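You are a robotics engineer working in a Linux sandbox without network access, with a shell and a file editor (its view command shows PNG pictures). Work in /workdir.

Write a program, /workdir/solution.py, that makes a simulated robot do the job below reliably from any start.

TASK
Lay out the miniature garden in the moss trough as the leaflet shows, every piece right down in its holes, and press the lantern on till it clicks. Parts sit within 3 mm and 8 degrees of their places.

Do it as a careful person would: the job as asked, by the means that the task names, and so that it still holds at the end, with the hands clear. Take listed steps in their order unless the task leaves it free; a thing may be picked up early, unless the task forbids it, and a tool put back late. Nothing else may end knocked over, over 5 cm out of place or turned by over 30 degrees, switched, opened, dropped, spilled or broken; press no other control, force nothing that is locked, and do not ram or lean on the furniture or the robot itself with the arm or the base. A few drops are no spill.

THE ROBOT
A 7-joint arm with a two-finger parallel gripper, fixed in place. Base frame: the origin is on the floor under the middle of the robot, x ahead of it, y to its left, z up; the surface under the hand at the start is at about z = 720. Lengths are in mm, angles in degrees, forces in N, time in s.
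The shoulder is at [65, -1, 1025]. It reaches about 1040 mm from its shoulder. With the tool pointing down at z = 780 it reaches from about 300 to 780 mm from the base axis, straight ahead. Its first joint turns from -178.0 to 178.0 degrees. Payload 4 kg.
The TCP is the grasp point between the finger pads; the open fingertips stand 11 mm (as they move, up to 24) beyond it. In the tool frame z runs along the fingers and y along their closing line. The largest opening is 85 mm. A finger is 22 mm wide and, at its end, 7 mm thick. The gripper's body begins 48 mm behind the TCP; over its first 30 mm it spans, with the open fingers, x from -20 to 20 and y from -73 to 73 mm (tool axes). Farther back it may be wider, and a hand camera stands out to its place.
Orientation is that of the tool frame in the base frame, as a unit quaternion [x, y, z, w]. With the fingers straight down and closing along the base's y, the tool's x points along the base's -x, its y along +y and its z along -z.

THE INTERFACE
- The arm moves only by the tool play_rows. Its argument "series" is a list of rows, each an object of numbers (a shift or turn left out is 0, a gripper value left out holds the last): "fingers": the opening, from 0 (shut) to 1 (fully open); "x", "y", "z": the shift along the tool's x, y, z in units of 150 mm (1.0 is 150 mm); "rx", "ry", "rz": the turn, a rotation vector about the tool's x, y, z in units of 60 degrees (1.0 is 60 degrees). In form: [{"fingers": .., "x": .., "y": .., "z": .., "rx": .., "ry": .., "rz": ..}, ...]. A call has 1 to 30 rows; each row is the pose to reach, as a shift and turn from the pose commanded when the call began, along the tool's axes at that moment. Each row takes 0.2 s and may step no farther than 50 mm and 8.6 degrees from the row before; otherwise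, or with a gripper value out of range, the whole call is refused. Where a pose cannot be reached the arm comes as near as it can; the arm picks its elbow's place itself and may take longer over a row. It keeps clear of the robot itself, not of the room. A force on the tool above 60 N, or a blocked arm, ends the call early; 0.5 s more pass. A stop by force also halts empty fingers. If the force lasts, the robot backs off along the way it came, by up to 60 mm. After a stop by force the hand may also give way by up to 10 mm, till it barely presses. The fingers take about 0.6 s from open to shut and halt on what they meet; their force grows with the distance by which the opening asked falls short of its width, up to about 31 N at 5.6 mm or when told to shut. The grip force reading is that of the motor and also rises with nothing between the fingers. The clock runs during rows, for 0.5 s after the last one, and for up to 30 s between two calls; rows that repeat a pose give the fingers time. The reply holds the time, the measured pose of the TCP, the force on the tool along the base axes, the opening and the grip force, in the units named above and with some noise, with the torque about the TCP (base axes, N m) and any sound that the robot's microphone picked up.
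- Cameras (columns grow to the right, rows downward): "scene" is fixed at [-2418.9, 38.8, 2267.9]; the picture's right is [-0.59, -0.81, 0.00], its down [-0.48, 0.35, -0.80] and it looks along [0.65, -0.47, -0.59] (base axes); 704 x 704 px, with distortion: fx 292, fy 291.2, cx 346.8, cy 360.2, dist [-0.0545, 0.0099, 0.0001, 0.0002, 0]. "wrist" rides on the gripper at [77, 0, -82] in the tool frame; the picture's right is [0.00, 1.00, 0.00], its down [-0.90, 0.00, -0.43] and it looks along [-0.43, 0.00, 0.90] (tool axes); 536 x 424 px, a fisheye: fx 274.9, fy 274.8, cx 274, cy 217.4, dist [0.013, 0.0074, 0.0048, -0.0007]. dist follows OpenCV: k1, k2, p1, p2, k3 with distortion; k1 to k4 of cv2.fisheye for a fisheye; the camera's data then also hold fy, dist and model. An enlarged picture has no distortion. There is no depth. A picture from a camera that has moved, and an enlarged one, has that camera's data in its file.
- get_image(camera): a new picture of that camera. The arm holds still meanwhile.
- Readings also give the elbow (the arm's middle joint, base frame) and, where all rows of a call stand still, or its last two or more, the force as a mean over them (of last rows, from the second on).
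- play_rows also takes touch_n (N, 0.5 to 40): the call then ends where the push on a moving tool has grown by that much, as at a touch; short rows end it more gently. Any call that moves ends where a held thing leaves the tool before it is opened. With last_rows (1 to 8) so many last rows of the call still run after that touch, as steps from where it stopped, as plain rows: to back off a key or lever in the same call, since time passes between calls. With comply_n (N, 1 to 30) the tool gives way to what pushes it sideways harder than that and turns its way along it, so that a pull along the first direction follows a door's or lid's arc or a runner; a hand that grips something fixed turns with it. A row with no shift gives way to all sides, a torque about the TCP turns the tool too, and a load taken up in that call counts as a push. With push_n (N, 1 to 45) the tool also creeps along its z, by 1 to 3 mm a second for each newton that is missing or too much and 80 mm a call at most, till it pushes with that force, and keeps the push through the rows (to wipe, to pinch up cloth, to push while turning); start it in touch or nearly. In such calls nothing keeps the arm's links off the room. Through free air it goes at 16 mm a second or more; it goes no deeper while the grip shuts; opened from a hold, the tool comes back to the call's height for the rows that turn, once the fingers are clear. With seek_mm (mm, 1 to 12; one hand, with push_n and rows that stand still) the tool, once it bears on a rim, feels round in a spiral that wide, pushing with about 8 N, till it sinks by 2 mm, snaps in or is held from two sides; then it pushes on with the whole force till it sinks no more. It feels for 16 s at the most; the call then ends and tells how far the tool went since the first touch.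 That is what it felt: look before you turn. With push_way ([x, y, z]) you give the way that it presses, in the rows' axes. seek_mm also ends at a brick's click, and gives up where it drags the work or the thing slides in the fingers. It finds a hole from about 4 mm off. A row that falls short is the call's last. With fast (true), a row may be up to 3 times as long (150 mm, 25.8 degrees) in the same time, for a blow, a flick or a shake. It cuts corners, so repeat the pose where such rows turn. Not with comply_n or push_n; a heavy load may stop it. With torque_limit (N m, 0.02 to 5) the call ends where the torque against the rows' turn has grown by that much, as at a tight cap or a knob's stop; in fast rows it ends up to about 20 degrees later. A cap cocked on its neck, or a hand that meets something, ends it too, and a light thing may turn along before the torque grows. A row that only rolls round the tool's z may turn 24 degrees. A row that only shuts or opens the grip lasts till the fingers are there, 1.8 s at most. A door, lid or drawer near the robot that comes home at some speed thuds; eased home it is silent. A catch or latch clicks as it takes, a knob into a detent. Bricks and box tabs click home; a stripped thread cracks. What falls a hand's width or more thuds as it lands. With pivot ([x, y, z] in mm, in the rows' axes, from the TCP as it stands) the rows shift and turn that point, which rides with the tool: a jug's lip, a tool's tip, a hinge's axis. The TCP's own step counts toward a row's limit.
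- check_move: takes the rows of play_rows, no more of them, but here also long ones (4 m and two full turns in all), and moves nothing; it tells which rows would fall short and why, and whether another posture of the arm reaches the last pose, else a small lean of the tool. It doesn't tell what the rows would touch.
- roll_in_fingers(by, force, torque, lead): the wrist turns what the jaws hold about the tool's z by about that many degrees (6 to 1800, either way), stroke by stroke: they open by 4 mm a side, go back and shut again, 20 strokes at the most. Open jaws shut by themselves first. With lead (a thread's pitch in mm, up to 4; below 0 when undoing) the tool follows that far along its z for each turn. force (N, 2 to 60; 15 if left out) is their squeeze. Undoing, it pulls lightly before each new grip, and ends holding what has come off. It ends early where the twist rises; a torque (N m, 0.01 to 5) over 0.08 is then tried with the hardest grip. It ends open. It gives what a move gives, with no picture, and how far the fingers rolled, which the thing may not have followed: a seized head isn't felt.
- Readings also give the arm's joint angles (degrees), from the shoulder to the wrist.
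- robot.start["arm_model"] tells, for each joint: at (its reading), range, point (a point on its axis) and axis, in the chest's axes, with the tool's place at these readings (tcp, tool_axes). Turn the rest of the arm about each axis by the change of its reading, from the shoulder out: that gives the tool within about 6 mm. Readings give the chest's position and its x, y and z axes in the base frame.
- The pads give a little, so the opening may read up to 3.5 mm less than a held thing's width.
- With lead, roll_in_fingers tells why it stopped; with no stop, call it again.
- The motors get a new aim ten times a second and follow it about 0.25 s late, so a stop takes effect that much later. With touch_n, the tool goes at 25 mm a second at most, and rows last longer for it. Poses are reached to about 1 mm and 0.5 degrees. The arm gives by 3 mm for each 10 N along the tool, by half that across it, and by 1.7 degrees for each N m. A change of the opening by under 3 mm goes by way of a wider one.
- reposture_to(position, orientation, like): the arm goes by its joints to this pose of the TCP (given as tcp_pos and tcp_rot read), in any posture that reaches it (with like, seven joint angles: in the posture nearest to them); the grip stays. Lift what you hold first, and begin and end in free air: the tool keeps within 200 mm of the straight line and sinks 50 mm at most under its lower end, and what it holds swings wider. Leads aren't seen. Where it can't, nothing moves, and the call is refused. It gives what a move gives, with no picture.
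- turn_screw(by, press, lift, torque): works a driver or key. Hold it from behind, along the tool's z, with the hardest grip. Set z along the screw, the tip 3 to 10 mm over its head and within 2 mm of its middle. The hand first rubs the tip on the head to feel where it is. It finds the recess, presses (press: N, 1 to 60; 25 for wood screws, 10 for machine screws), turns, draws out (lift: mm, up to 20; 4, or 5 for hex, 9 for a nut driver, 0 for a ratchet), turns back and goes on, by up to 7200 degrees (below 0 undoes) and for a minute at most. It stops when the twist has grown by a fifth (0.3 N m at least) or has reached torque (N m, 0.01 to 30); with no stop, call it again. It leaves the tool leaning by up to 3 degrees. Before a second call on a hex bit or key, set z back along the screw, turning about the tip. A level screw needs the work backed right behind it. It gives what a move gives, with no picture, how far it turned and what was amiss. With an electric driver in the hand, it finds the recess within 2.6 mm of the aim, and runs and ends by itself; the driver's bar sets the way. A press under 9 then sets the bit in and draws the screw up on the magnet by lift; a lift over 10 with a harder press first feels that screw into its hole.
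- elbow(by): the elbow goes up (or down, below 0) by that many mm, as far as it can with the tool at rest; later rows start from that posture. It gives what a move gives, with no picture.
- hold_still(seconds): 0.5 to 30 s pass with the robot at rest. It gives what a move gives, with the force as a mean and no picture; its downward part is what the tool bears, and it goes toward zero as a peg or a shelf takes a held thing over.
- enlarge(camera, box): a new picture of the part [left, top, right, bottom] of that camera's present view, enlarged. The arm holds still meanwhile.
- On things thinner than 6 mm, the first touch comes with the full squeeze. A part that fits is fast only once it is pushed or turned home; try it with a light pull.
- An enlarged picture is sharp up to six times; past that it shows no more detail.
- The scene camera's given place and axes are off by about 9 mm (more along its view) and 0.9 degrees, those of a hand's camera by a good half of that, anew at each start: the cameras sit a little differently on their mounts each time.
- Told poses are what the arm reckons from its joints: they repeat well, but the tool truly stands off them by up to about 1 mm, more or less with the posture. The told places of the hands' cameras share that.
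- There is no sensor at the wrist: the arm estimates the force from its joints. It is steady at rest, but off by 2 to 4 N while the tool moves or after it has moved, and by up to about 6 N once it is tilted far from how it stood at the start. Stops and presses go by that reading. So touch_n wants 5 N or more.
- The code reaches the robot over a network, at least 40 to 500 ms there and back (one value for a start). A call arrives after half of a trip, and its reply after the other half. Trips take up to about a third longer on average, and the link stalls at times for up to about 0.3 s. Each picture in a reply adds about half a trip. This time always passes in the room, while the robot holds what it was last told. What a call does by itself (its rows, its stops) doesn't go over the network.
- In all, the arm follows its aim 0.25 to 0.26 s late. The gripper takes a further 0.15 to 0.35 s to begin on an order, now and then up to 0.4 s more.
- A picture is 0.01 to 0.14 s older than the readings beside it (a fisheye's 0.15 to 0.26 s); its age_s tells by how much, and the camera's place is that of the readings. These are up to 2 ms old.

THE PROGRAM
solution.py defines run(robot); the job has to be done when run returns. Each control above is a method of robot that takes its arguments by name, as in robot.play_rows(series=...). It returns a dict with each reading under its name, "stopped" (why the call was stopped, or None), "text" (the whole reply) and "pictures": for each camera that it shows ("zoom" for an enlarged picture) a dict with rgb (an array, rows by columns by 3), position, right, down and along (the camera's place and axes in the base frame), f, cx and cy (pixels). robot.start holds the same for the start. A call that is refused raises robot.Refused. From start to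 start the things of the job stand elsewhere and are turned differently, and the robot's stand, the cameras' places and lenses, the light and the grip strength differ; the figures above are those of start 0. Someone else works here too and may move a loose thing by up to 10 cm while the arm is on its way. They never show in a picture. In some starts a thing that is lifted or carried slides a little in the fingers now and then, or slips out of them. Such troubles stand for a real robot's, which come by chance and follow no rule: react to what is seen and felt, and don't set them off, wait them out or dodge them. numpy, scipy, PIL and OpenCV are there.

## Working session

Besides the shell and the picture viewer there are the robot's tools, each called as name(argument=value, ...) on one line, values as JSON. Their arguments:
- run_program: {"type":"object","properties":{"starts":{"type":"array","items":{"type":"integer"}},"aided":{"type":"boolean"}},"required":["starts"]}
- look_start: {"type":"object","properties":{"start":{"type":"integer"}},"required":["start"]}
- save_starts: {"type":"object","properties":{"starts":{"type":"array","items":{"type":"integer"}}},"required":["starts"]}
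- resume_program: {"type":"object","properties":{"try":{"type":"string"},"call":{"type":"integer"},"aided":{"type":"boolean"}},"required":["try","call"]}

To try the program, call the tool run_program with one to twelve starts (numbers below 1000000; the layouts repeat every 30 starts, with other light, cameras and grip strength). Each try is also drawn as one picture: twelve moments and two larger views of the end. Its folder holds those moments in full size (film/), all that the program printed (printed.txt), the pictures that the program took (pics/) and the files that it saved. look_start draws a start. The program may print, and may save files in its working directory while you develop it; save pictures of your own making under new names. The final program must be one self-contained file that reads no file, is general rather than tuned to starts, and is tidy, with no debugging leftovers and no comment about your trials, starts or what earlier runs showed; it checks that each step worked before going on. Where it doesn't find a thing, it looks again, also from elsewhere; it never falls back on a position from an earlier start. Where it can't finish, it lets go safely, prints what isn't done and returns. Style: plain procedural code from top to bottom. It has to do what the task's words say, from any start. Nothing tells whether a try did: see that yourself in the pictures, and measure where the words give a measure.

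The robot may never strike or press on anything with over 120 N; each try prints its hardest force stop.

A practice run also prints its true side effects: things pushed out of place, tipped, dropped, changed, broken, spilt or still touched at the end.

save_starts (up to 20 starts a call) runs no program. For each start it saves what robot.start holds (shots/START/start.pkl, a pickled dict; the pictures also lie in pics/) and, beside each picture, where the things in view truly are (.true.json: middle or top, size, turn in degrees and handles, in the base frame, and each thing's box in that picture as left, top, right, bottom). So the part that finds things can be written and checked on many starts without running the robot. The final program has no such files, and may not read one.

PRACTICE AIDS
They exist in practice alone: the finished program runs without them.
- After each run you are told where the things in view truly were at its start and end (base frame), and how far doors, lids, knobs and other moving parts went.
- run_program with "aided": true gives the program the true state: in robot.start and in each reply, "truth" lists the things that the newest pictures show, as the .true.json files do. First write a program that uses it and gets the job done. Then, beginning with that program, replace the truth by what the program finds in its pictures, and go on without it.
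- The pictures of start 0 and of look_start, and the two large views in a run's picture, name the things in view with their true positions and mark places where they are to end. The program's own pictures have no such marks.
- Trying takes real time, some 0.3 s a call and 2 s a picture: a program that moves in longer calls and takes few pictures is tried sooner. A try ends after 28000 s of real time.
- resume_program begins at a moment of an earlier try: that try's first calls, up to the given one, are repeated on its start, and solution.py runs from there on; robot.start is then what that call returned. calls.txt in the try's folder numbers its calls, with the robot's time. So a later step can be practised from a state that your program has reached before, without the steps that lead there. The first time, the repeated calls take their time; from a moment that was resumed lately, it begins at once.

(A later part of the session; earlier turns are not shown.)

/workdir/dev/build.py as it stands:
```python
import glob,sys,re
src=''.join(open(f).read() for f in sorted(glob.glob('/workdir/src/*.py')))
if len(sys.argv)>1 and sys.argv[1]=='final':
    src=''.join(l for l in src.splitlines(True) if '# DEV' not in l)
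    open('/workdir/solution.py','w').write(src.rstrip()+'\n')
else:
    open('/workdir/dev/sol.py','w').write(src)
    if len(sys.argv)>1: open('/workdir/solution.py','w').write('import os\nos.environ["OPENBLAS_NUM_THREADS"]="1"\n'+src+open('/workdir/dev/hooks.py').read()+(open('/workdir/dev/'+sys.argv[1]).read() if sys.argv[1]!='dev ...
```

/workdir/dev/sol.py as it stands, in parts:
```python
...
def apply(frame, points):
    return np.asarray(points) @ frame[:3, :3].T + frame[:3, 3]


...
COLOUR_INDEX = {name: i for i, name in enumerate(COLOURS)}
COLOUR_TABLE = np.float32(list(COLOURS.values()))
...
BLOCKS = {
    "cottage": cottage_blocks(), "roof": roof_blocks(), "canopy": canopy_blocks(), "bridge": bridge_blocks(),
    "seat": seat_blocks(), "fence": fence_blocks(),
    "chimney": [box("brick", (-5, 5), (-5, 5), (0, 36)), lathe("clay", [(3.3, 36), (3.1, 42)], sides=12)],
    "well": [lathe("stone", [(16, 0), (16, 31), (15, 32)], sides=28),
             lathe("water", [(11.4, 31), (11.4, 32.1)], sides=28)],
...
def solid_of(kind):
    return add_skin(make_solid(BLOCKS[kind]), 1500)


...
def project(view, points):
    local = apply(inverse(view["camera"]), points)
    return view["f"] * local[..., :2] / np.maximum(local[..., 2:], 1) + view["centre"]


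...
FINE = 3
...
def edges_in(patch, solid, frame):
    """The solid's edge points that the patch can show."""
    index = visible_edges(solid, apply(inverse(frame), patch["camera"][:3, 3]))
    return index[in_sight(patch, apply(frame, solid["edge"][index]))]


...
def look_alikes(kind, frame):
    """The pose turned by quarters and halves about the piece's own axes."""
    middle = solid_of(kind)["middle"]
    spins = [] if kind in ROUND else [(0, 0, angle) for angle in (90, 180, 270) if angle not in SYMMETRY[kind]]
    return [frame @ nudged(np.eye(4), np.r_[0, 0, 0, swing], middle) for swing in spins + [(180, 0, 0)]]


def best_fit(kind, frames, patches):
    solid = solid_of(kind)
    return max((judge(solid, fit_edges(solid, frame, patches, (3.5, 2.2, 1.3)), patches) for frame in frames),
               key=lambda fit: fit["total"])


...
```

```bash
cd /workdir; cat src/e_fitting.py
```

```text
# ---------------------------------------------------------------- fitting models to pictures
# A patch is the part of a view round one spot, at one pixel per mm, with what is known to show there.

FINE = 3
EDGE_WORTH = 6.0


def looks_of(rgb):
    """Log brightness, redness and blueness."""
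    mix = np.float32([[1 / 3, 1 / 3, 1 / 3], [1.5, -1.5, 0], [0, -1.5, 1.5]])
    return cv2.transform(np.log(np.float32(rgb) + 15), mix)


def known_scene(job, view, targets, left_out):
    """Depth and colour of the bench, the known pieces and the hand along rays from the camera."""
    things = [(job["scenery"], np.eye(4)), (hand_solid(round(view["gap"])), view["tool"])]
    things += [(solid_of(piece["kind"]), piece["pose"]) for piece in others(job, left_out)]
    eye, rays = view["camera"][:3, 3], targets.reshape(-1, 3)
    axis = rays[len(rays) // 2] - eye
    depth, colour = np.full(len(rays), 9.0, np.float32), np.full(len(rays), COLOUR_INDEX["any"])
    for solid, frame in things:
        toward = apply(frame, solid["middle"]) - eye
        size = solid["radius"] / length(toward)
        spread_angle = np.degrees(np.arcsin(size)) if size < 1 else 180
        if angle_between(toward, axis) < spread_angle + angle_between(rays[0] - eye, axis):
            back = inverse(frame)
            share, paint, _ = cast(solid, apply(back, eye), apply(back, rays))
            colour, depth = np.where(share < depth, paint, colour), np.minimum(share, depth)
    return depth.reshape(targets.shape[:2]), colour.reshape(targets.shape[:2])


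def make_patch(job, view, centre, radius, left_out):
    eye, half = view["camera"][:3, 3], int(radius)
    reach, size = length(centre - eye), 2 * half + 1
    camera = pose(eye, frame_along(centre - eye, view["camera"][:3, 0]))
    grid = apply(camera, level_grid((0, 0), half, 1, reach))
    pixels = project(view, grid)
    inside = ((pixels > 1) & (pixels < np.array(view["rgb"].shape[1::-1]) - 2)).all(2)
    if inside.mean() < 0.15:
        return None
    corners = np.array([(0, 0), (0, size - 1), (size - 1, 0), (size - 1, size - 1)])
    warp = cv2.getPerspectiveTransform(np.float32(pixels[corners[:, 1], corners[:, 0]]), np.float32(FINE * corners + 1))
    smooth = cv2.GaussianBlur(view["rgb"], (0, 0), 0.4 * view["f"] / reach / FINE)
    fine = cv2.warpPerspective(smooth, warp, (FINE * size, FINE * size),
                               flags=cv2.INTER_CUBIC, borderMode=cv2.BORDER_REPLICATE)
    depth, colour = known_scene(job, view, grid, left_out)
    looks = looks_of(cv2.resize(fine, (size, size), interpolation=cv2.INTER_AREA))
    ground = inside & np.isin(colour, [COLOUR_INDEX[name] for name in ("bench", "board", "cork", "moss")])
    light = np.median(looks[ground] - COLOUR_TABLE[colour[ground], :3], axis=0) if ground.any() else np.zeros(3)
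    return {"camera": camera, "f": reach, "centre": np.array([half, half]), "rgb": fine, "behind": colour,
            "light": light, "looks": looks - np.float32([np.clip(light[0], -0.4, 0.3), *job["tint"]]), "evidence": {},
            "depth": cv2.erode(np.float32(depth * reach * inside), np.ones((3, 3))) + 1}


def patches_round(job, views, centre, radius, left_out):
    patches = [make_patch(job, view, centre, radius, left_out) for view in views]
    return [patch for patch in patches if patch is not None]


def slopes(patch):
    """How the looks change across and down the patch, at the fine scale."""
    if "slopes" not in patch:
        smooth = cv2.GaussianBlur(looks_of(patch["rgb"]), (0, 0), 1.1)
        patch["slopes"] = [cv2.Sobel(smooth, -1, *order, scale=0.16) for order in ((1, 0), (0, 1))]
    return patch["slopes"]


def likelihood(looks, colour):
    mean, spread_of = COLOUR_TABLE[colour, :3], COLOUR_TABLE[colour, 3:]
    return (1 + length((looks - mean) / spread_of) ** 2 / 4) ** -3.5 / spread_of.prod()


def evidence(patch, colour):
    """From -1 to 1 for each pixel: whether it looks more like that colour than like what is known to be there."""
    if "usual" not in patch:
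        behind = patch["behind"]
        shares = {c: cv2.GaussianBlur(np.float32(behind == c), (0, 0), 1.2) for c in np.unique(behind)}
        patch["usual"] = sum(share * likelihood(patch["looks"], c) for c, share in shares.items())
        patch["unknown"] = shares.get(COLOUR_INDEX["any"], 0)
    if colour not in patch["evidence"]:
        like = likelihood(patch["looks"], colour)
        patch["evidence"][colour] = np.tanh(np.log((like + 1) / (patch["usual"] + patch["unknown"] * like + 1)) / 3)
    return patch["evidence"][colour]


def in_sight(patch, points):
    ahead = apply(inverse(patch["camera"]), points)[:, 2]
    column, row = np.clip(project(patch, points).round().astype(int), 0, len(patch["depth"]) - 1).T
    inner = (np.minimum(column, row) > 0) & (np.maximum(column, row) < len(patch["depth"]) - 1)
    return inner & (ahead < patch["depth"][row, column])


def match_edges(patch, points, tangents, reach):
    """For each edge point: the direction across it, how far that way the picture has an edge, and how clearly."""
    across = unit(np.cross(points - patch["camera"][:3, 3], tangents))
    at, ahead, aside = FINE * project(patch, np.array([points, points + tangents, points + across])) + 1
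    steps = np.linspace(-1, 1, 25) * max(reach, 1.0)
    gx, gy = [sample(slope, at[:, None] + (aside - at)[:, None] * steps[:, None]) for slope in slopes(patch)]
    tx, ty = np.float32(unit(ahead - at)).T[:, :, None, None]
    rise = length(gx * ty - gy * tx) - length(gx * tx + gy * ty)
    before, middle, after = rise[:, :-2], rise[:, 1:-1], rise[:, 2:]
    clarity = ((middle >= before) & (middle > after) & (middle > 0)) * abs(middle) / (abs(middle) + 0.04)
    best = np.arange(len(points)), (clarity * np.exp(-(steps[1:-1] / steps[-1]) ** 2)).argmax(1)
    between = np.clip(0.5 * (before - after)[best] / ((before + after - 2 * middle)[best] - 1e-9), -0.5, 0.5)
    return across, steps[best[1] + 1] + (steps[1] - steps[0]) * between, clarity[best]


def edges_in(patch, solid, frame):
    """The solid's edge points that the patch can show."""
    index = visible_edges(solid, apply(inverse(frame), patch["camera"][:3, 3]))
    return index[in_sight(patch, apply(frame, solid["edge"][index]))]


def fit_edges(solid, frame, patches, reaches, firmness=None):
    """Moves the solid until its edges meet those in the patches; the firmness (6 x 6) ties it to where it was."""
    moved, slack = np.zeros(6), np.zeros((len(patches), 3))
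    for reach in reaches:
        pivot, rows, gaps, weights = apply(frame, solid["middle"]), [], [], []
        for k, patch in enumerate(patches):
            index = edges_in(patch, solid, frame)
            if len(index):
                points, tangents = apply(frame, solid["edge"][index]), solid["tangent"][index] @ frame[:3, :3].T
                across, gap, clarity = match_edges(patch, points + slack[k], tangents, reach)
                levers = np.radians(np.cross(points - pivot, across))
                rows.append(np.c_[across, levers, np.kron(np.eye(len(patches))[k], across)])
                gaps.append(gap)
                weights.append(clarity * solid["weight"][index])
        if not rows:
            break
        rows, gaps, weights = map(np.concatenate, (rows, gaps, weights))
        tie = np.diag(np.r_[np.zeros(6), np.full(slack.size, 12.0 if len(patches) > 1 else 1e4)])
        tie[:6, :6] = 0 if firmness is None else firmness
        damping = np.diag(np.r_[[0.05] * 3, [0.01] * 3, np.zeros(slack.size)])
        step = np.zeros(len(tie))
        for _ in range(5):
            weighted = rows.T * weights / (1 + ((gaps - rows @ step) / (0.3 * reach)) ** 2)
            step = np.linalg.solve(weighted @ rows + tie + damping, weighted @ gaps - tie @ np.r_[moved, slack.ravel()])
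        frame, moved, slack = nudged(frame, step, pivot), moved + step[:6], slack + step[6:].reshape(-1, 3)
    return frame


def edge_support(solid, frame, patches):
    """The length of the solid's edges that the patches can show, and how much of it they do show."""
    total = shown = 0.0
    for patch in patches:
        index = edges_in(patch, solid, frame)
        if len(index):
            points, tangents = apply(frame, solid["edge"][index]), solid["tangent"][index] @ frame[:3, :3].T
            _, gap, clarity = match_edges(patch, points, tangents, 1.5)
            lengths = 1.5 * solid["weight"][index] * length(np.cross(tangents, patch["camera"][:3, 2]))
            total, shown = total + lengths.sum(), shown + lengths @ (clarity / (1 + (gap / 0.9) ** 2))
    return total, shown


def judge(solid, frame, patches):
    """How well the patches agree with the solid in that pose: a total, and the shares of colour and edges."""
    back, area, colour = inverse(frame), 1.0, 0.0
    for patch in patches:
        grid = apply(back @ patch["camera"], level_grid((0, 0), patch["centre"][0], 1, patch["f"]).reshape(-1, 3))
        depth, paint, _ = cast(solid, apply(back, patch["camera"][:3, 3]), grid)
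        seen = (paint >= 0) & (depth * patch["f"] < patch["depth"].ravel())
        area += seen.sum()
        colour += sum(evidence(patch, c).ravel()[seen & (paint == c)].sum() for c in np.unique(paint[seen]))
    edges, shown = edge_support(solid, frame, patches)
    return {"pose": frame, "total": colour + EDGE_WORTH * (shown - 0.25 * edges), "area": area,
            "colour": colour / area, "edges": shown / (edges + 1)}
```

```bash
cd /workdir; cat src/f_search.py; cat dev/rp.py
```

```text
# ---------------------------------------------------------------- finding the pieces

SIGHTS = directions(110)
TILES = [np.array([-side * x, side * 130, RACK]) for side in SIDES for x in (-350, -120, 120, 350)]


def even_picks(weights, count):
    total = np.cumsum(weights)
    picks = np.searchsorted(total, (np.arange(count) + 0.5) / count * total[-1])
    return picks, total[-1] / count / weights[picks]


@lru_cache(None)
def sketches(kind):
    """For each direction of sight, a few points of the piece's faces and edges that show, and what they stand for."""
    solid, table = solid_of(kind), []
    step = solid["radius"] / 16
    for sight in SIGHTS:
        eye = solid["middle"] + 260 * sight
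        grid = apply(pose(solid["middle"], frame_along(sight, (0.5, 0.7, 0.4))),
                     level_grid((0, 0), solid["radius"], step, 0).reshape(-1, 3))
        depth, colour, _ = cast(solid, eye, grid)
        hit = np.argsort(colour, kind="stable")[(colour < 0).sum():]
        picks, areas = even_picks(np.bincount(colour[hit])[colour[hit]] ** -0.5, 44)
        hit = hit[picks]
        index = visible_edges(solid, eye)
        lengths = 1.5 * solid["weight"][index] * length(np.cross(solid["tangent"][index], sight))
        index = index[even_picks(lengths, 52)[0]]
        table.append((np.r_[eye + (grid[hit] - eye) * depth[hit, None], solid["edge"][index]].T,
                      solid["tangent"][index].T, colour[hit],
                      np.r_[areas * step ** 2, np.full(len(index), EDGE_WORTH * lengths.sum() / len(index))]))
    return [np.float32(column) for column in zip(*table)]


def edge_maps(patch):
    """For eight directions, how near each pixel is to a clear edge that runs that way."""
    gx, gy = slopes(patch)
    xx, xy, yy = [cv2.resize(np.einsum("ijk,ijk->ij", a, b), patch["depth"].shape, interpolation=cv2.INTER_AREA)
                  for a, b in ((gx, gx), (gx, gy), (gy, gy))]
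    maps = []
    for c, s, _ in np.float32(turn_about(2, np.arange(8) * 22.5)[:, :, 0]):
        along = abs(c * c * xx + 2 * c * s * xy + s * s * yy)
        rise = np.maximum(np.sqrt(abs(xx + yy - along)) - 1.5 * np.sqrt(along), 0)
        near = rise / (rise + 0.04)
        for _ in range(3):
            near = np.maximum(near, 0.72 * cv2.dilate(near, None))
        maps.append(near - 0.25)
    return maps


def rough_scores(kind, frames, patches, stacks):
    """A quick stand-in for judging the piece in each of many poses."""
    points, tangents, colours, weights = sketches(kind)
    total = 0
    for patch, stack in zip(patches, stacks):
        local = np.float32(inverse(patch["camera"]) @ frames)
        rotation, size = local[:, :3, :3], len(patch["depth"])
        eyes = -(local[:, None, :3, 3] @ rotation)[:, 0] - solid_of(kind)["middle"]
        sight = (eyes @ SIGHTS.T).argmax(1)
        seen = rotation @ points[sight] + local[:, :3, 3:]
        pixels = np.clip(seen[:, :2] * (np.float32(patch["f"]) / seen[:, 2:]) + size / 2, 0, size - 1).astype(np.int32)
        pixels = pixels[:, 1] * size + pixels[:, 0]
        along = rotation @ tangents[sight]
        heading = (np.arctan2(along[:, 1], along[:, 0]) * (8 / np.pi) + 8.5).astype(np.int32) & 7
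        layer = np.concatenate([colours[sight].astype(np.int32) + 8, heading], 1)
        shown = seen[:, 2] < patch["depth"].take(pixels)
        total = total + (stack.take(layer * size * size + pixels) * weights[sight] * shown).sum(1)
    return total


def pose_gap(kind, a, b):
    """Distance and angle between two poses of a piece, its symmetry set aside."""
    middle = solid_of(kind)["middle"]
    turns = turn_vector(a[:3, :3].T @ b[:3, :3] @ turn_about(2, SYMMETRY[kind]))
    angle = angle_between(a[:3, 2], b[:3, 2]) if kind in ROUND else length(turns).min()
    return length(apply(a, middle) - apply(b, middle)), angle


def key_point(kind):
    """The middle of the piece's most telling colours."""
    solid = solid_of(kind)
    return solid["skin"][np.isin(solid["skin_colour"], [COLOUR_INDEX[name] for name in KEY_COLOURS[kind]])].mean(0)


def all_attitudes(kind, spot):
    rotations = Rotation.random(400 if kind in ROUND else 900, np.random.default_rng(0)).as_matrix()
    rotations[:24] = turn_about(2, np.arange(24) * 15.0)
    return pose(spot - rotations @ key_point(kind), rotations)


def likely_poses(kind, frames, patches, freedom):
    """Improves on the best of the poses by random steps, which the freedom (6 x 6) scales in shift and turn."""
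    solid, pivot, random = solid_of(kind), key_point(kind), np.random.default_rng(1)
    stacks = [np.array(edge_maps(patch) + [evidence(patch, c) if c in solid["colours"] else patch["depth"] * 0
                                           for c in range(solid["colours"].max() + 1)]) for patch in patches]
    stages = (900, 3, 6, 6, 5), (250, 6, 7, 3, 9), (70, 9, 10, 1.6, 6), (30, 8, 12, 0.7, 2.5)
    for keep, rounds, trials, shift, swing in stages:
        frames = frames[:keep]
        for _ in range(rounds):
            tried = np.repeat(frames, trials, 0)
            steps = random.normal(size=(len(tried), 6)) * random.uniform(0.2, 1.3, (len(tried), 2)).repeat(3, 1)
            steps = steps @ freedom
            steps[::trials] = 0
            rotations = turn(steps[:, 3:] * swing) @ tried[:, :3, :3]
            tried = pose(tried[:, :3, 3] + steps[:, :3] * shift + (tried[:, :3, :3] - rotations) @ pivot, rotations)
            scores = rough_scores(kind, tried, patches, stacks).reshape(-1, trials)
            frames = tried[np.arange(len(scores)) * trials + scores.argmax(1)][np.argsort(-scores.max(1))]
    distinct = []
    for frame in frames:
        if len(distinct) < 4 and all(np.greater(pose_gap(kind, frame, other), (6, 20)).any() for other in distinct):
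            distinct.append(frame)
    return distinct


def look_alikes(kind, frame):
    """The pose turned by quarters and halves about the piece's own axes."""
    middle = solid_of(kind)["middle"]
    spins = [] if kind in ROUND else [(0, 0, angle) for angle in (90, 180, 270) if angle not in SYMMETRY[kind]]
    return [frame @ nudged(np.eye(4), np.r_[0, 0, 0, swing], middle) for swing in spins + [(180, 0, 0)]]


def best_fit(kind, frames, patches):
    solid = solid_of(kind)
    return max((judge(solid, fit_edges(solid, frame, patches, (3.5, 2.2, 1.3)), patches) for frame in frames),
               key=lambda fit: fit["total"])


def convincing(kind, fit):
    """The bridge has nearly the colour of the board, so its colours count for less."""
    enough = 0.55 if kind == "bridge" else 0.8
    return fit["area"] > 80 and (fit["edges"] > 0.55 or fit["edges"] > 0.22 and fit["colour"] + fit["edges"] > enough)


def views_of(views, spot, count):
    """The views that show the spot best."""
    ratings = []
    for view in views:
        scale = view["f"] / length(view["camera"][:3, 3] - spot)
        pixel = project(view, spot)
        margin = min(pixel.min(), (view["rgb"].shape[1::-1] - pixel).min()) / scale
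        eye, target = apply(inverse(view["tool"]), [view["camera"][:3, 3], spot])
        hidden = cast(hand_solid(round(view["gap"])), eye, target[None])[0][0] < 1
        ratings.append(scale * min(margin + 10, 45) * (not hidden))
    return [views[i] for i in np.argsort(ratings)[::-1][:count] if ratings[i] > 0]


def fit_from(job, piece, views, frame):
    """The piece's pose in the best three of the views, starting from the given one."""
    solid = solid_of(piece["kind"])
    spot = apply(frame, solid["middle"])
    patches = patches_round(job, views_of(views, spot, 3), spot, solid["radius"] + 10, piece)
    return best_fit(piece["kind"], [frame], patches)


def search_at(job, piece, views, spot, guesses=()):
    """The best pose of the piece near the spot; None if nothing there is like it, or something else is there."""
    kind = piece["kind"]
    patches = patches_round(job, views_of(views, spot, 3), spot, 1.3 * solid_of(kind)["radius"] + 16, piece)
    if not patches:
        return None
    fit = best_fit(kind, likely_poses(kind, all_attitudes(kind, spot), patches, np.eye(6)) + list(guesses), patches)
    middle = apply(fit["pose"], solid_of(kind)["middle"])
    if fit["colour"] < 0.05 or distance(job["room"], middle)[0] < -4 or not is_free(job, piece, middle, 8):
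        return None
    return best_fit(kind, [fit["pose"]] + look_alikes(kind, fit["pose"]), patches)


def wide_patches(job, views):
    """One patch for all that each view shows of the bench."""
    patches = []
    for view in views:
        eye = view["camera"][:3, 3]
        ray = view["camera"][:3, :3] @ unit(np.r_[np.array(view["rgb"].shape[1::-1]) / 2 - view["centre"], view["f"]])
        reach = (eye[2] - BOARD) / max(-ray[2], 0.4)
        radius = min(reach * len(view["rgb"]) / 2 / view["f"], 190)
        patches += patches_round(job, [view], eye + ray * reach, radius, None)
    return patches


def likely_spots(kind, patches, taken):
    """Spots above the ground where the patches show much of the piece's colours, best first."""
    size = solid_of(kind)["radius"]
    ranges = np.arange(-460, 461, 6.0), np.arange(-255, 331, 6.0), np.arange(728, 812, 9.0)
    grid = np.stack(np.meshgrid(*ranges), -1).reshape(-1, 3)
    votes, voters = np.zeros(len(grid)), np.zeros(len(grid))
    for patch in patches:
        colours = np.max([evidence(patch, COLOUR_INDEX[name]) for name in KEY_COLOURS[kind]], axis=0)
        colours = np.clip(colours - 0.2, 0, 1) * (patch["depth"] > 2)
        for piece in taken:
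            outline = cv2.convexHull(np.int32(project(patch, apply(piece["pose"], solid_of(piece["kind"])["corners"]))))
            cv2.fillConvexPoly(cv2.polylines(colours, [outline], True, 0, 4), outline, 0)
        if "grid" not in patch:
            shown = np.flatnonzero(in_sight(patch, grid))
            patch["grid"] = shown, tuple(project(patch, grid[shown]).round().astype(int).T[::-1])
        shown, pixels = patch["grid"]
        votes[shown] += np.sqrt(cv2.GaussianBlur(colours, (0, 0), size / 4)[pixels])
        voters[shown] += 1
    votes, spots = votes / (voters + 0.7), []
    while len(spots) < 4 and votes.max() > 0.08:
        spots.append(grid[votes.argmax()])
        votes[length(grid - spots[-1]) < size + 20] = 0
    return spots


def rack_poses(kind):
    if kind in RACK_POCKETS:
        return [pose(RACK_POCKETS[kind])]
    return [pose((x, y, RACK - PEG)) for x, y in RACK_SLOTS.get(kind, ())]


def is_free(job, piece, spot, room):
    return all(length(middle_of(other) - spot) > room for other in others(job, piece))


def find_pieces(job, views):
    """Looks in the views for every piece whose place is not known: first in the racks, then everywhere."""
    order = list(KEY_COLOURS)
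    missing = sorted((p for p in job["pieces"] if p["pose"] is None), key=lambda p: order.index(p["kind"]))
    for piece in missing:
        kind = piece["kind"]
        for home in rack_poses(kind):
            if piece["pose"] is None and is_free(job, piece, apply(home, solid_of(kind)["middle"]), 10):
                fit = fit_from(job, piece, views, home)
                if convincing(kind, fit) and np.less(pose_gap(kind, fit["pose"], home), (3.5, 7)).all():
                    piece["pose"] = fit["pose"]
    patches = wide_patches(job, views)
    for piece in missing:
        kind, fits = piece["kind"], []
        for spot in likely_spots(kind, patches, others(job)) if piece["pose"] is None else ():
            fit = search_at(job, piece, views, spot)
            log("  spot", kind, spot, fit and (round(fit["total"]), round(fit["area"]), round(float(fit["colour"]), 2), round(float(fit["edges"]), 2)))  # DEV
            if fit is not None and convincing(kind, fit):
                fits.append(fit)
                if fit["edges"] > 0.45 and fit["colour"] > 0.55:
                    break
        if fits:
            piece["pose"] = max(fits, key=lambda fit: fit["colour"] + 2 * fit["edges"])["pose"]


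def find_leaflet(patches):
    """The pose of the standing leaflet, from the line where its white front meets the bench; None if unclear."""
    grid = level_grid((100, 200), 400, 2, BENCH)
    white = seen = 0
    for patch in patches:
        lighter = likelihood(patch["looks"], COLOUR_INDEX["white"]) > likelihood(patch["looks"], COLOUR_INDEX["bench"])
        shown = in_sight(patch, grid.reshape(-1, 3) + 3 * UP).reshape(grid.shape[:2])
        white, seen = white + sample(np.float32(lighter), project(patch, grid)) * shown, seen + shown
    white, best = np.float32(white / (seen + 1e-3)), (0.6, None)
    for heading in range(-20, 21):
        frame = pose((100, 200, BENCH), turn_about(2, heading))
        turned = apply(frame, level_grid((0, 0), 400, 2, 0)[170:260])
        strip = cv2.blur(sample(white, (turned - grid[0, 0])[..., :2] / 2), (209, 3), borderType=cv2.BORDER_CONSTANT)
        step = strip[4:] - strip[:-4]
        if step.max() > best[0]:
            best = step.max(), pose(turned[2:-2].reshape(-1, 3)[step.argmax()], frame[:3, :3]) @ pose((0, 96.5, 0))
    return best[1]


def read_room(job, views):
    """Takes the colour of the light and the place of the leaflet from views of the whole bench."""
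    job["tint"] = np.median([patch["light"] for patch in wide_patches(job, views[::2])], axis=0)[1:]
    job["tent"] = find_leaflet(wide_patches(job, views[len(views) // 2:]))
    tent = job["tent"]  # DEV
    log("tent", None if tent is None else (tent[:3, 3], turn_vector(tent[:3, :3])[2]), job["tint"])  # DEV
    set_room(job)


def survey(job):
    views = [view for tile in TILES for view in look_round(job, tile, 145, 330, 23)]
    read_room(job, views)
    find_pieces(job, views)


def grounded(job, kind, frame):
    """The pose, set right on the ground if it is within a hair of it."""
    gap = distance(job["room"], apply(frame, outline_points(kind, 2.5))).min()
    return shifted(frame, -gap * UP) if abs(gap) < 1.2 else frame


def inspect(job, piece):
    """Looks closely at where the piece was last seen and takes its pose from that; false if it is not there."""
    kind = piece["kind"]
    for _ in range(2):
        spot = middle_of(piece)
        views = look_round(job, spot, solid_of(kind)["radius"] + 40, 230, 36)
        fit = search_at(job, piece, views, spot, [piece["pose"]])
        found = fit is not None and convincing(kind, fit) and fit["edges"] > 0.38
        log("inspect", kind, found, fit and "%.2f %.2f" % (fit["colour"], fit["edges"]), fit and dev_error(job, kind, fit["pose"]))  # DEV
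        piece.update(pose=grounded(job, kind, fit["pose"]) if found else None, last_seen=spot)
        if not found or length(middle_of(piece) - spot) < 25:
            break
    return found


def locate(job, piece):
    """Makes sure of the piece's pose; if it is gone, searches outward from where it was. False if that fails."""
    if piece["pose"] is not None and inspect(job, piece):
        return True
    spot, views = np.r_[piece["last_seen"][:2], RACK], []
    for tile in [spot] + sorted(TILES, key=lambda tile: length(tile - spot)):
        views = views[-3:] + look_round(job, tile, 145, 330, 23)
        find_pieces(job, views)
        if piece["pose"] is not None and inspect(job, piece):
            return True
    print(f"{piece['kind']}: it is nowhere to be seen")
    log("SETBACK LOST", piece["kind"])  # DEV
    return False


from data import *
import json
class R: start=pickle.load(open('/workdir/shots/0/start.pkl','rb'))
def open_run(d):
    d='/workdir/runs/'+d; fs=sorted(glob.glob(d+'/pics/*_zoom.json'),key=lambda f:int(os.path.basename(f).split('_')[0]))
    job=start_job(R)
    def view(i):
        f=fs[i]; p=json.load(open(f)); rgb=cv2.imread(f[:-4]+'png')[...,::-1].copy()
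        tool=inverse(job['kit'])@camera_pose(p)@inverse(job['told_mount'])
        return dict(rgb=rgb,f=p['f'],centre=np.array([p['cx'],p['cy']]),camera=tool@job['mount'],tool=tool,gap=85,name=os.path.basename(f))
    v=view(1); c=aim(v); job['kit']=match_rings(ring_centres(view(0),c))[0]
    it=iter(range(1,7)); sol.go_to_viewpoint=lambda *a:None; sol.take_view=lambda *a:view(next(it)); sol.calibrate(job)
    read_room(job,[view(i) for i in range(7,31)])
    return job,view,len(fs)
def aim(v,z=MOSS):
    eye=v['camera'][:3,3]; ray=v['camera'][:3,:3]@np.r_[np.array(v['rgb'].shape[1::-1])/2-v['centre'],v['f']]
    return eye+ray*(z-eye[2])/ray[2]
def all_done(job):
    for p in job['pieces']: p.update(pose=goal_of(job,p),done=True)
```

```bash
cd /workdir; cat src/h_work.py
```

```text
# ---------------------------------------------------------------- moving a piece

# Ways in which a piece may be off its expected pose: how firmly it is tied in shift and turn (tool axes), and by
# how much better it has to fit for that to be believed. In the fingers it can slide and swing between the pads.
AS_EXPECTED = ((4, 4, 4, 1.2, 1.2, 1.2), 0)
SLID = ((12, 4, 0.05, 2, 2, 2), 0.015)
SWUNG = ((2, 4, 0.05, 1, 0.03, 1), 0.05)
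ANYHOW = ((0.1, 0.1, 0.1, 0.02, 0.02, 0.02), 0.1)


def close_fit(job, piece, view, frame, ways):
    """The piece's pose in one view, keeping what one view cannot tell well; None if it would be hidden there."""
    solid, axes, best = solid_of(piece["kind"]), np.kron(np.eye(2), view["tool"][:3, :3]), {"merit": -1}
    patches = patches_round(job, [view], apply(frame, solid["middle"]), solid["radius"] + 18, piece)
    if judge(solid, frame, patches)["area"] < 120:
        log("   HIDDEN")  # DEV
        return None
    notes, start = [], frame  # DEV
    for way in ways:
        firmness, doubt = way
        reaches = (2.5, 1.5, 1, 0.7) if way is AS_EXPECTED else (6, 4, 2.5, 1.5, 1, 0.7, 0.7)
        fit = judge(solid, fit_edges(solid, frame, patches, reaches, axes @ np.diag(firmness) @ axes.T), patches)
        notes.append("%.2f" % fit["edges"])  # DEV
        if fit["edges"] - doubt > best["merit"]:
            best = dict(fit, merit=fit["edges"] - doubt)
        if way is SLID:
            frame = fit["pose"]
    log("   close", *notes, "-> %.2f %.2f" % (best["colour"], best["edges"]), (apply(best["pose"], solid["middle"]) - apply(start, solid["middle"])) @ axes[:3, :3], turn_vector(best["pose"][:3, :3] @ start[:3, :3].T) @ axes[:3, :3])  # DEV
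    return best


def pick_up(job, piece, move):
    kind, gap = piece["kind"], move["width"] + SPARE
    tool = move["start"] @ move["grip"]
    piece["failed"].append(tool)
    above, wide = standoff(job, tool), min(OPEN, gap + 35)
    travel(job, above, wide if clearance(job, above[None], wide)[0] > 6 else gap, onward=tool)
    view = take_view(job, middle_of(piece), solid_of(kind)["radius"] + 20)
    fit = close_fit(job, piece, view, move["start"], (AS_EXPECTED, ANYHOW))
    piece["pose"] = move["start"]
    if fit is not None:
        if not convincing(kind, fit) or np.greater(pose_gap(kind, fit["pose"], move["start"]), (4, 8)).any():
            raise Setback("it is not where it was")
        piece["pose"] = shifted(move["start"], apply(fit["pose"], solid_of(kind)["middle"]) - middle_of(piece))
    tool = piece["pose"] @ move["grip"]
    way_in = np.r_[line(tool_pose(job), tool, 5), [tool, tool]]
    if clearance(job, way_in, gap + 5, piece).min() > min(3, clearance(job, way_in, gap, piece).min()):
        gap += 5
    set_fingers(job, gap)
    play(job, as_rows(job, way_in), touch_n=7)
    if short_of(job, tool) > 2.5:
        raise Setback("the fingers met something")
    set_fingers(job, 0)
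    log("   grip", finger_gap(job), move["width"], job["reply"]["gripper_force"], job["reply"]["force"])  # DEV
    if not max(0.75 * move["width"] - 2, 1.5) < finger_gap(job) < move["width"] + 4:
        set_fingers(job, gap)
        raise Setback("the fingers did not close on it as planned")
    job.update(held=piece, hold=inverse(move["grip"]), held_gap=finger_gap(job))
    move_straight(job, shifted(tool, (DEPTHS.get(kind, PEG) + 8) * UP), 6)
    piece["failed"].pop()


def search_between_pads(job, piece, view):
    """The likeliest poses of the held piece among all that it can slide and swing into."""
    kind, tool, axes = piece["kind"], view["tool"], np.kron(np.eye(2), view["tool"][:3, :3])
    solid, spot = solid_of(kind), middle_of(piece)
    patches = patches_round(job, [view], spot, solid["radius"] + 30, piece)
    steps = job["random"].uniform(-1, 1, (900, 6)) * (20, 0, 20, 0, 150, 0) @ axes.T
    frames = likely_poses(kind, np.array([nudged(piece["pose"], step, spot) for step in steps]), patches,
                          axes @ np.diag((1, 0, 1, 0, 1, 0)) @ axes.T)
    firmness = axes @ np.diag((0.1, 4, 0.1, 1, 0.03, 1)) @ axes.T
    return [judge(solid, fit_edges(solid, frame, patches, (3.5, 2.2, 1.3), firmness), patches) for frame in frames]


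def sight_held(job, view, thorough):
    """Sees how the piece sits in the fingers, unless it is hidden."""
    piece = job["held"]
    kind = piece["kind"]
    fit = close_fit(job, piece, view, piece["pose"], (AS_EXPECTED, SLID, SWUNG, ANYHOW))
    if fit is None:
        return
    rivals = search_between_pads(job, piece, view)
    if thorough or fit["edges"] < 0.55:
        rivals.append(search_at(job, piece, [view], middle_of(piece), [fit["pose"]]))
    rivals = [rival for rival in rivals if rival is not None and rival["edges"] > 1.2 * fit["edges"]]
    best = max(rivals + [fit], key=lambda rival: rival["total"])
    if best is not fit: log("   RIVAL %.2f %.2f" % (best["colour"], best["edges"]))  # DEV
    if best is not fit:
        poses = same_poses(kind, best["pose"])
        fit = dict(best, pose=poses[length(turn_vector(poses[:, :3, :3] @ piece["pose"][:3, :3].T)).argmin()])
    if not convincing(kind, fit):
        raise Setback("it cannot be made out in the fingers")
    log("   in hand", dev_error(job, kind, fit["pose"]))  # DEV
    if np.greater(pose_gap(kind, fit["pose"], piece["pose"]), (2.5, 5)).any(): log("   SLID", np.round(pose_gap(kind, fit["pose"], piece["pose"]), 1), (apply(fit["pose"], solid_of(kind)["middle"]) - middle_of(piece)) @ view["tool"][:3, :3], "%.2f %.2f" % (fit["colour"], fit["edges"]))  # DEV
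    piece["pose"], job["hold"] = fit["pose"], inverse(view["tool"]) @ fit["pose"]


def sight_target(job, piece, move, view):
    """Where the piece has to go, as this view shows the holes or the piece that it goes on."""
    host, mouth = piece["host"] if move["final"] else None, move["end"][:3, 3] + move["depth"] * UP
    if host is None:
        marks = [(colour, points) for colour, points in job["scenery"]["blocks"]
                 if colour in ("cream", "hole", "board") and length(points - mouth).max() < 110]
        solid, frame = make_solid(marks), np.eye(4)
    else:
        solid, frame = solid_of(host["kind"]), host["pose"]
    patches = patches_round(job, [view], mouth, 75, host)
    support, best = 0.3, frame
    for offset in np.r_[[0 * UP], 3 * turn_about(2, np.arange(0, 360, 60.0))[:, 0]]:
        if support < 0.6:
            seen = fit_edges(solid, shifted(frame, offset), patches, (2, 1.4, 1, 0.7), np.diag([2, 2, 4, 1e4, 1e4, 2]))
            total, shown = edge_support(solid, seen, patches)
            if shown / (total + 10) > support + 0.03:
                support, best = shown / (total + 10), seen
    log("   target", apply(best @ inverse(frame), mouth) - mouth, turn_vector((best @ inverse(frame))[:3, :3])[2].round(2), float(support), round(total))  # DEV
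    return best @ inverse(frame) @ move["end"]


def take_aim(job, piece, move, thorough=False):
    """The tool pose that brings the piece to its stop, from one view of both."""
    view = take_view(job, (middle_of(piece) + move["end"][:3, 3]) / 2, 68)
    sight_held(job, view, thorough)
    end = sight_target(job, piece, move, view) if move["depth"] else move["end"]
    if piece["kind"] in ROUND:
        end = pose(end[:3, 3], least_turn(piece["pose"][:3, 2], end[:3, 2]) @ piece["pose"][:3, :3])
    costs, _ = grip_costs(job, piece, end[None], present_grip(job), least=-1)
    if pose_gap(piece["kind"], piece["pose"], end)[1] > 35 or not np.isfinite(costs[0]):
        raise Setback("it has shifted too far in the fingers")
    return end @ inverse(job["hold"])


def lower(job, tool, beyond, force):
    """Goes down slowly till something is felt; tells how far above the tool pose that was."""
    end = shifted(tool, -beyond * UP)
    play(job, as_rows(job, line(tool_pose(job), end, max(1.3, short_of(job, end) / 28))), touch_n=force)
    log("   lower", (tool_pose(job) - tool)[:3, 3], job["reply"]["force"], bool(job["reply"]["stopped"]), job["clicked"])  # DEV
    return tool_pose(job)[2, 3] - tool[2, 3]


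def push_home(job, tool, move):
    """Lowers the piece into its holes. On their rim it tries a bit aside, then feels round; false if it stays out."""
    beyond, halfway = 0 if move["short"] else 2.5, max(3, move["depth"] / 2)
    for offset in (0, 2.2, -2.2, 0):
        aim = shifted(tool, offset * unit(np.cross(tool[:3, 1], UP)))
        here, over = tool_pose(job), shifted(aim, (move["depth"] + 3) * UP)
        lifted = shifted(here, max(over[2, 3] - here[2, 3], 0) * UP)
        follow(job, np.r_[[lifted], line(lifted, over, 4)])
        left = lower(job, aim, beyond, 6)
        if left > 2.2:
            left = lower(job, aim, beyond, 10)
        if left <= halfway:
            return True
    play(job, [{}] * 8, push_n=10, seek_mm=3, push_way=(-UP @ tool_pose(job)[:3, :3]).tolist())
    log("   seek", (tool_pose(job) - tool)[:3, 3], job["reply"]["force"], job["reply"]["stopped"])  # DEV
    return tool_pose(job)[2, 3] - tool[2, 3] <= halfway


def press_on(job):
    """Presses the lantern down, harder each time, till it clicks."""
    down = -UP @ tool_pose(job)[:3, :3] / 150
    for depth in (2, 5, 9):
        shifts = np.outer((0.25, 0.5, 0.75, 1, 1, 1, 0.5, 0, 0), depth * down)
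        play(job, [dict(zip("xyz", shift)) for shift in shifts.tolist()])
        log("   press", depth, job["clicked"])  # DEV
        if job["clicked"]:
            return


def let_go(job):
    set_fingers(job, finger_gap(job) + SPARE)
    job["held"] = None
    move_straight(job, standoff(job, tool_pose(job)), 10)


def put_down(job, piece, move):
    tool, depth = move["end"] @ move["grip"], move["depth"]
    piece["failed"].append(tool)
    travel(job, shifted(tool, (depth + 22) * UP), onward=tool)
    for attempt in range(3):
        tool = take_aim(job, piece, move, thorough=attempt > 0)
        move_straight(job, shifted(tool, (depth + 4) * UP), 8)
        if not depth:
            lower(job, tool, 0, 6)
            break
        if push_home(job, take_aim(job, piece, move), move):
            break
        move_straight(job, shifted(tool_pose(job), 22 * UP), 6)
    else:
        raise Setback("it does not go into its holes")
    if piece["kind"] == "lantern" and move["final"]:
        press_on(job)
    piece["pose"] = shifted(move["end"], -move["short"] * UP)
    let_go(job)
    piece["failed"].pop()


def lay_down_anyhow(job, piece):
    """Lowers the piece, however it is held, till it bears on a free part of a rack or on what is below."""
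    spots = [spot for spot in SPARE_SPOTS if is_free(job, piece, spot, 60)]
    with suppress(Setback):
        if spots:
            spot = min(spots, key=lambda spot: length(spot - middle_of(piece)))
            travel(job, pose(spot + 100 * UP, tool_pose(job)[:3, :3]))
    if job["held"] is not None:
        lower(job, shifted(tool_pose(job), (BENCH - tool_pose(job)[2, 3]) * UP), 0, 6)
        check_hold(job)
        let_go(job)


def recover(job):
    """Gets the hand empty and free. What it still holds is set down on a rack."""
    piece = job["held"]
    with suppress(Setback):
        if piece is not None:
            check_hold(job)
            move = best_move(job, piece, spare_stops(job, piece), present_grip(job))
            log("  aside", move.get("note"))  # DEV
            if np.isfinite(move["cost"]):
                put_down(job, piece, move)
    with suppress(Setback):
        if job["held"] is not None:
            log("  ANYHOW")  # DEV
            lay_down_anyhow(job, piece)
    with suppress(Setback):
        if clearance(job, tool_pose(job)[None], finger_gap(job))[0] < 12:
            move_straight(job, standoff(job, tool_pose(job)), 10)


# ---------------------------------------------------------------- the job

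def move_garden(job, change):
    """Takes in that the trough has moved, with all that stands in it."""
    log("   GARDEN MOVED", change[:3, 3], turn_vector(change[:3, :3])[2])  # DEV
    job["trough"] = change @ job["trough"]
    for piece in job["pieces"]:
        if piece["done"]:
            piece["pose"] = change @ piece["pose"]
    set_room(job)


def check_trough(job):
    centre = apply(job["trough"], MOSS * UP)
    go_to_viewpoint(job, centre, (0, -0.1, 1), 330)
    frame, rings, _ = match_rings(ring_centres(take_view(job, centre, 190), centre))
    if len(rings) >= 6 and length(apply(frame, RINGS[rings]) - apply(job["trough"], RINGS[rings])).max() > 3:
        move_garden(job, frame @ inverse(job["trough"]))


def misfit(job, piece, frame):
    """How far the piece, in that pose, is shifted from its place, and by what angle it is turned."""
    goal, middle = goal_of(job, piece), solid_of(piece["kind"])["middle"]
    return apply(frame, middle) - apply(goal, middle), pose_gap(piece["kind"], frame, goal)[1]


def sits_right(job, piece, frame, leeway=1.0):
    """A piece that stands this low and straight near its place can only be right down in its holes."""
    shift, swing = misfit(job, piece, frame)
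    return length(shift[:2]) < 6 and -4 < shift[2] < 2.2 * leeway and swing < 6 * leeway


def place_piece(job, piece):
    """Looks at the piece and moves it, over and over, till it is seen to sit right."""
    setbacks = 0
    for _ in range(9):
        dev_mark(job)  # DEV
        try:
            if setbacks == 2:
                check_trough(job)
            if setbacks == 5 or not locate(job, piece):
                return
            if sits_right(job, piece, piece["pose"]):
                log("PLACED", piece["kind"], *misfit(job, piece, piece["pose"]))  # DEV
                shift = misfit(job, piece, piece["pose"])[0] * [1, 1, 0]
                piece.update(pose=goal_of(job, piece), done=True)
                if length(shift) > 2.7 and piece["host"] is None:
                    move_garden(job, pose(shift))
                return
            move = plan_move(job, piece)
            pick_up(job, piece, move)
            put_down(job, piece, move)
        except Setback as reason:
            print(f"{piece['kind']}: {reason}")
            log("SETBACK", piece["kind"], reason)  # DEV
            setbacks += 1
            recover(job)


def is_covered(job, piece):
    """Whether a piece that sits right stands over this one, hiding most of it and keeping it down."""
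    offsets = [middle_of(other) - middle_of(piece) for other in others(job, piece) if other["done"]]
    return any(offset[2] > 0 and length(offset[:2]) < 5 for offset in offsets)


def check_garden(job):
    """Looks the garden over from farther off; a piece that no longer seems to sit right is taken in hand again."""
    views = [view for x in (-65, 65) for view in look_round(job, apply(job["trough"], (x, 0, MOSS + 20)), 105, 270, 28)]
    for piece in reversed(job["pieces"]):
        if piece["done"]:
            kind, fit = piece["kind"], fit_from(job, piece, views, piece["pose"])
            leeway = 3 if is_covered(job, piece) else 1.35
            piece["done"] = convincing(kind, fit) and sits_right(job, piece, fit["pose"], leeway)
            log("FINAL", kind, piece["done"], "%.2f %.2f" % (fit["colour"], fit["edges"]), *misfit(job, piece, fit["pose"]))  # DEV


def start_job(robot):
    start, pieces = robot.start, []
    for kind, host, place in LEAFLET:
        pieces.append({"kind": kind, "host": next((p for p in pieces if p["kind"] == host), None), "place": place,
                       "pose": None, "last_seen": MOSS * UP, "failed": [], "done": False})
    job = {"robot": robot, "reply": start, "arm": arm_sizes(start), "lens": start["pictures"]["wrist"],
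           "model": {name: np.array(value, float) for name, value in start["arm_model"].items()},
           "kit": np.eye(4), "trough": np.eye(4), "tent": None, "tint": (0, 0), "random": np.random.default_rng(0),
           "pieces": pieces, "held": None, "clicked": False}
    job["mount"] = job["told_mount"] = inverse(tool_pose(job)) @ camera_pose(job["lens"])
    set_room(job)
    return job


def get_bearings(job):
    if dev_resume(job): return True  # DEV
    for _ in range(3):
        try:
            job["kit"] = np.eye(4)
            find_trough(job)
            calibrate(job)
            survey(job)
            return True
        except Setback as reason:
            print(f"looking round: {reason}")
    return False


def run(robot):
    job = start_job(robot)
    pieces = job["pieces"]
    if get_bearings(job):
        for _ in range(3):
            for piece in pieces:
                if not piece["done"] and (piece["host"] is None or piece["host"]["done"]):
                    place_piece(job, piece)
            check_garden(job)
            if all(piece["done"] for piece in pieces):
                break
        with suppress(Setback):
            travel(job, easy_pose(job, MOSS * UP, 430, 1000))
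    undone = [piece["kind"] for piece in pieces if not piece["done"]]
    print("Not in place: " + ", ".join(undone) if undone else "All pieces are in place.")
    print("The lantern clicked." if job["clicked"] else "The lantern was not heard to click.")
```

```bash
cd /workdir/dev; python3 build.py; cat > w12.py <<'EOF'
from rp import *
cases=pickle.load(open('wells.pkl','rb'))
def ring(r0,r1,z0,z1,n=12):
    out=[]
    for i in range(n):
        a=np.radians([i*360/n,(i+0.5)*360/n,(i+1)*360/n])
        pts=[(r1*np.cos(t),r1*np.sin(t),z) for t in a for z in (z0,z1)]+[(r0*np.cos(t),r0*np.sin(t),z) for t in a[::2] for z in (z0,z1)]
        out.append(('stone',np.array(pts)))
    return out
def trial(label,water,blocks=None):
    sol.COLOUR_TABLE[COLOUR_INDEX['water']]=water
    if blocks is not None: sol.BLOCKS['well']=blocks
    sol.solid_of.cache_clear()
    out=[]
    for name,ps,patches in cases:
        for p in patches: p['evidence']={}; p.pop('usual',None)
        a=best_fit('well',[ps],patches); b=best_fit('well',look_alikes('well',ps),patches)
        out.append(a['total']-b['total'])
    out=np.array(out)
    print(label,out[:4].round(),np.sort(out[4:])[:12].round(),np.median(out[4:]).round(),flush=True)
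    return out
o=trial('now',(4.25,-0.33,0.13,0.18,0.11,0.07))
print([(cases[i][0],round(o[i])) for i in np.argsort(o)[:12]])
trial('wide',(4.1,-0.2,0.05,0.35,0.2,0.15))
trial('wide2',(4.15,-0.3,0.10,0.33,0.14,0.10))
trial('wide3',(4.05,-0.28,0.08,0.4,0.16,0.11))
EOF
time python3 w12.py
```

```text
now [264. 118. 269.  27.] [ 79. 120. 130. 208. 239. 249. 309. 639. 859. 864. 877. 884.] 1295.0
[('8110', 27), ('016_start47:190', 79), ('10166b', 118), ('017_start55:61', 120), ('017_start50:180', 130), ('017_start53:76', 208), ('017_start56:76', 239), ('017_start53:71', 249), ('10166a', 264), ('10166c', 269), ('017_start56:81', 309), ('017_start50:61', 639)]
wide [189.  37. 322.  17.] [ 131.  136.  151.  168.  170.  280.  323.  769.  927.  930. 1007. 1007.] 1281.0
wide2 [251.  97. 288.  19.] [ 110.  138.  154.  217.  231.  232.  320.  715.  890.  933.  978. 1010.] 1294.0
wide3 [241.  85. 298.  17.] [121. 148. 156. 202. 220. 245. 325. 727. 894. 934. 993. 998.] 1271.0
real	0m8.643s
user	0m8.384s
sys	0m0.183s
```

```bash
cd /workdir/dev; cat > w13.py <<'EOF'
from rp import *
cases=pickle.load(open('wells.pkl','rb'))
names=['10166a','10166b','10166c','017_start55:61','017_start53:76','017_start56:76']
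rows=[]
for name,ps,patches in cases:
    if name in names:
        ims=[]
        for p in patches:
            im=p['rgb'].copy(); im2=im.copy(); sd=solid_of('well')
            idx=edges_in(p,sd,ps); pts=FINE*project(p,apply(ps,sd['edge'][idx]))+1
            for q in pts: cv2.circle(im2,tuple(int(round(x)) for x in q),1,(255,0,255),-1)
            ims+= [im,im2]
        rows.append(np.hstack(ims))
cv2.imwrite('/tmp/wells.png',np.vstack(rows)[...,::-1])
EOF
python3 w13.py
```

```text
(no output)
```

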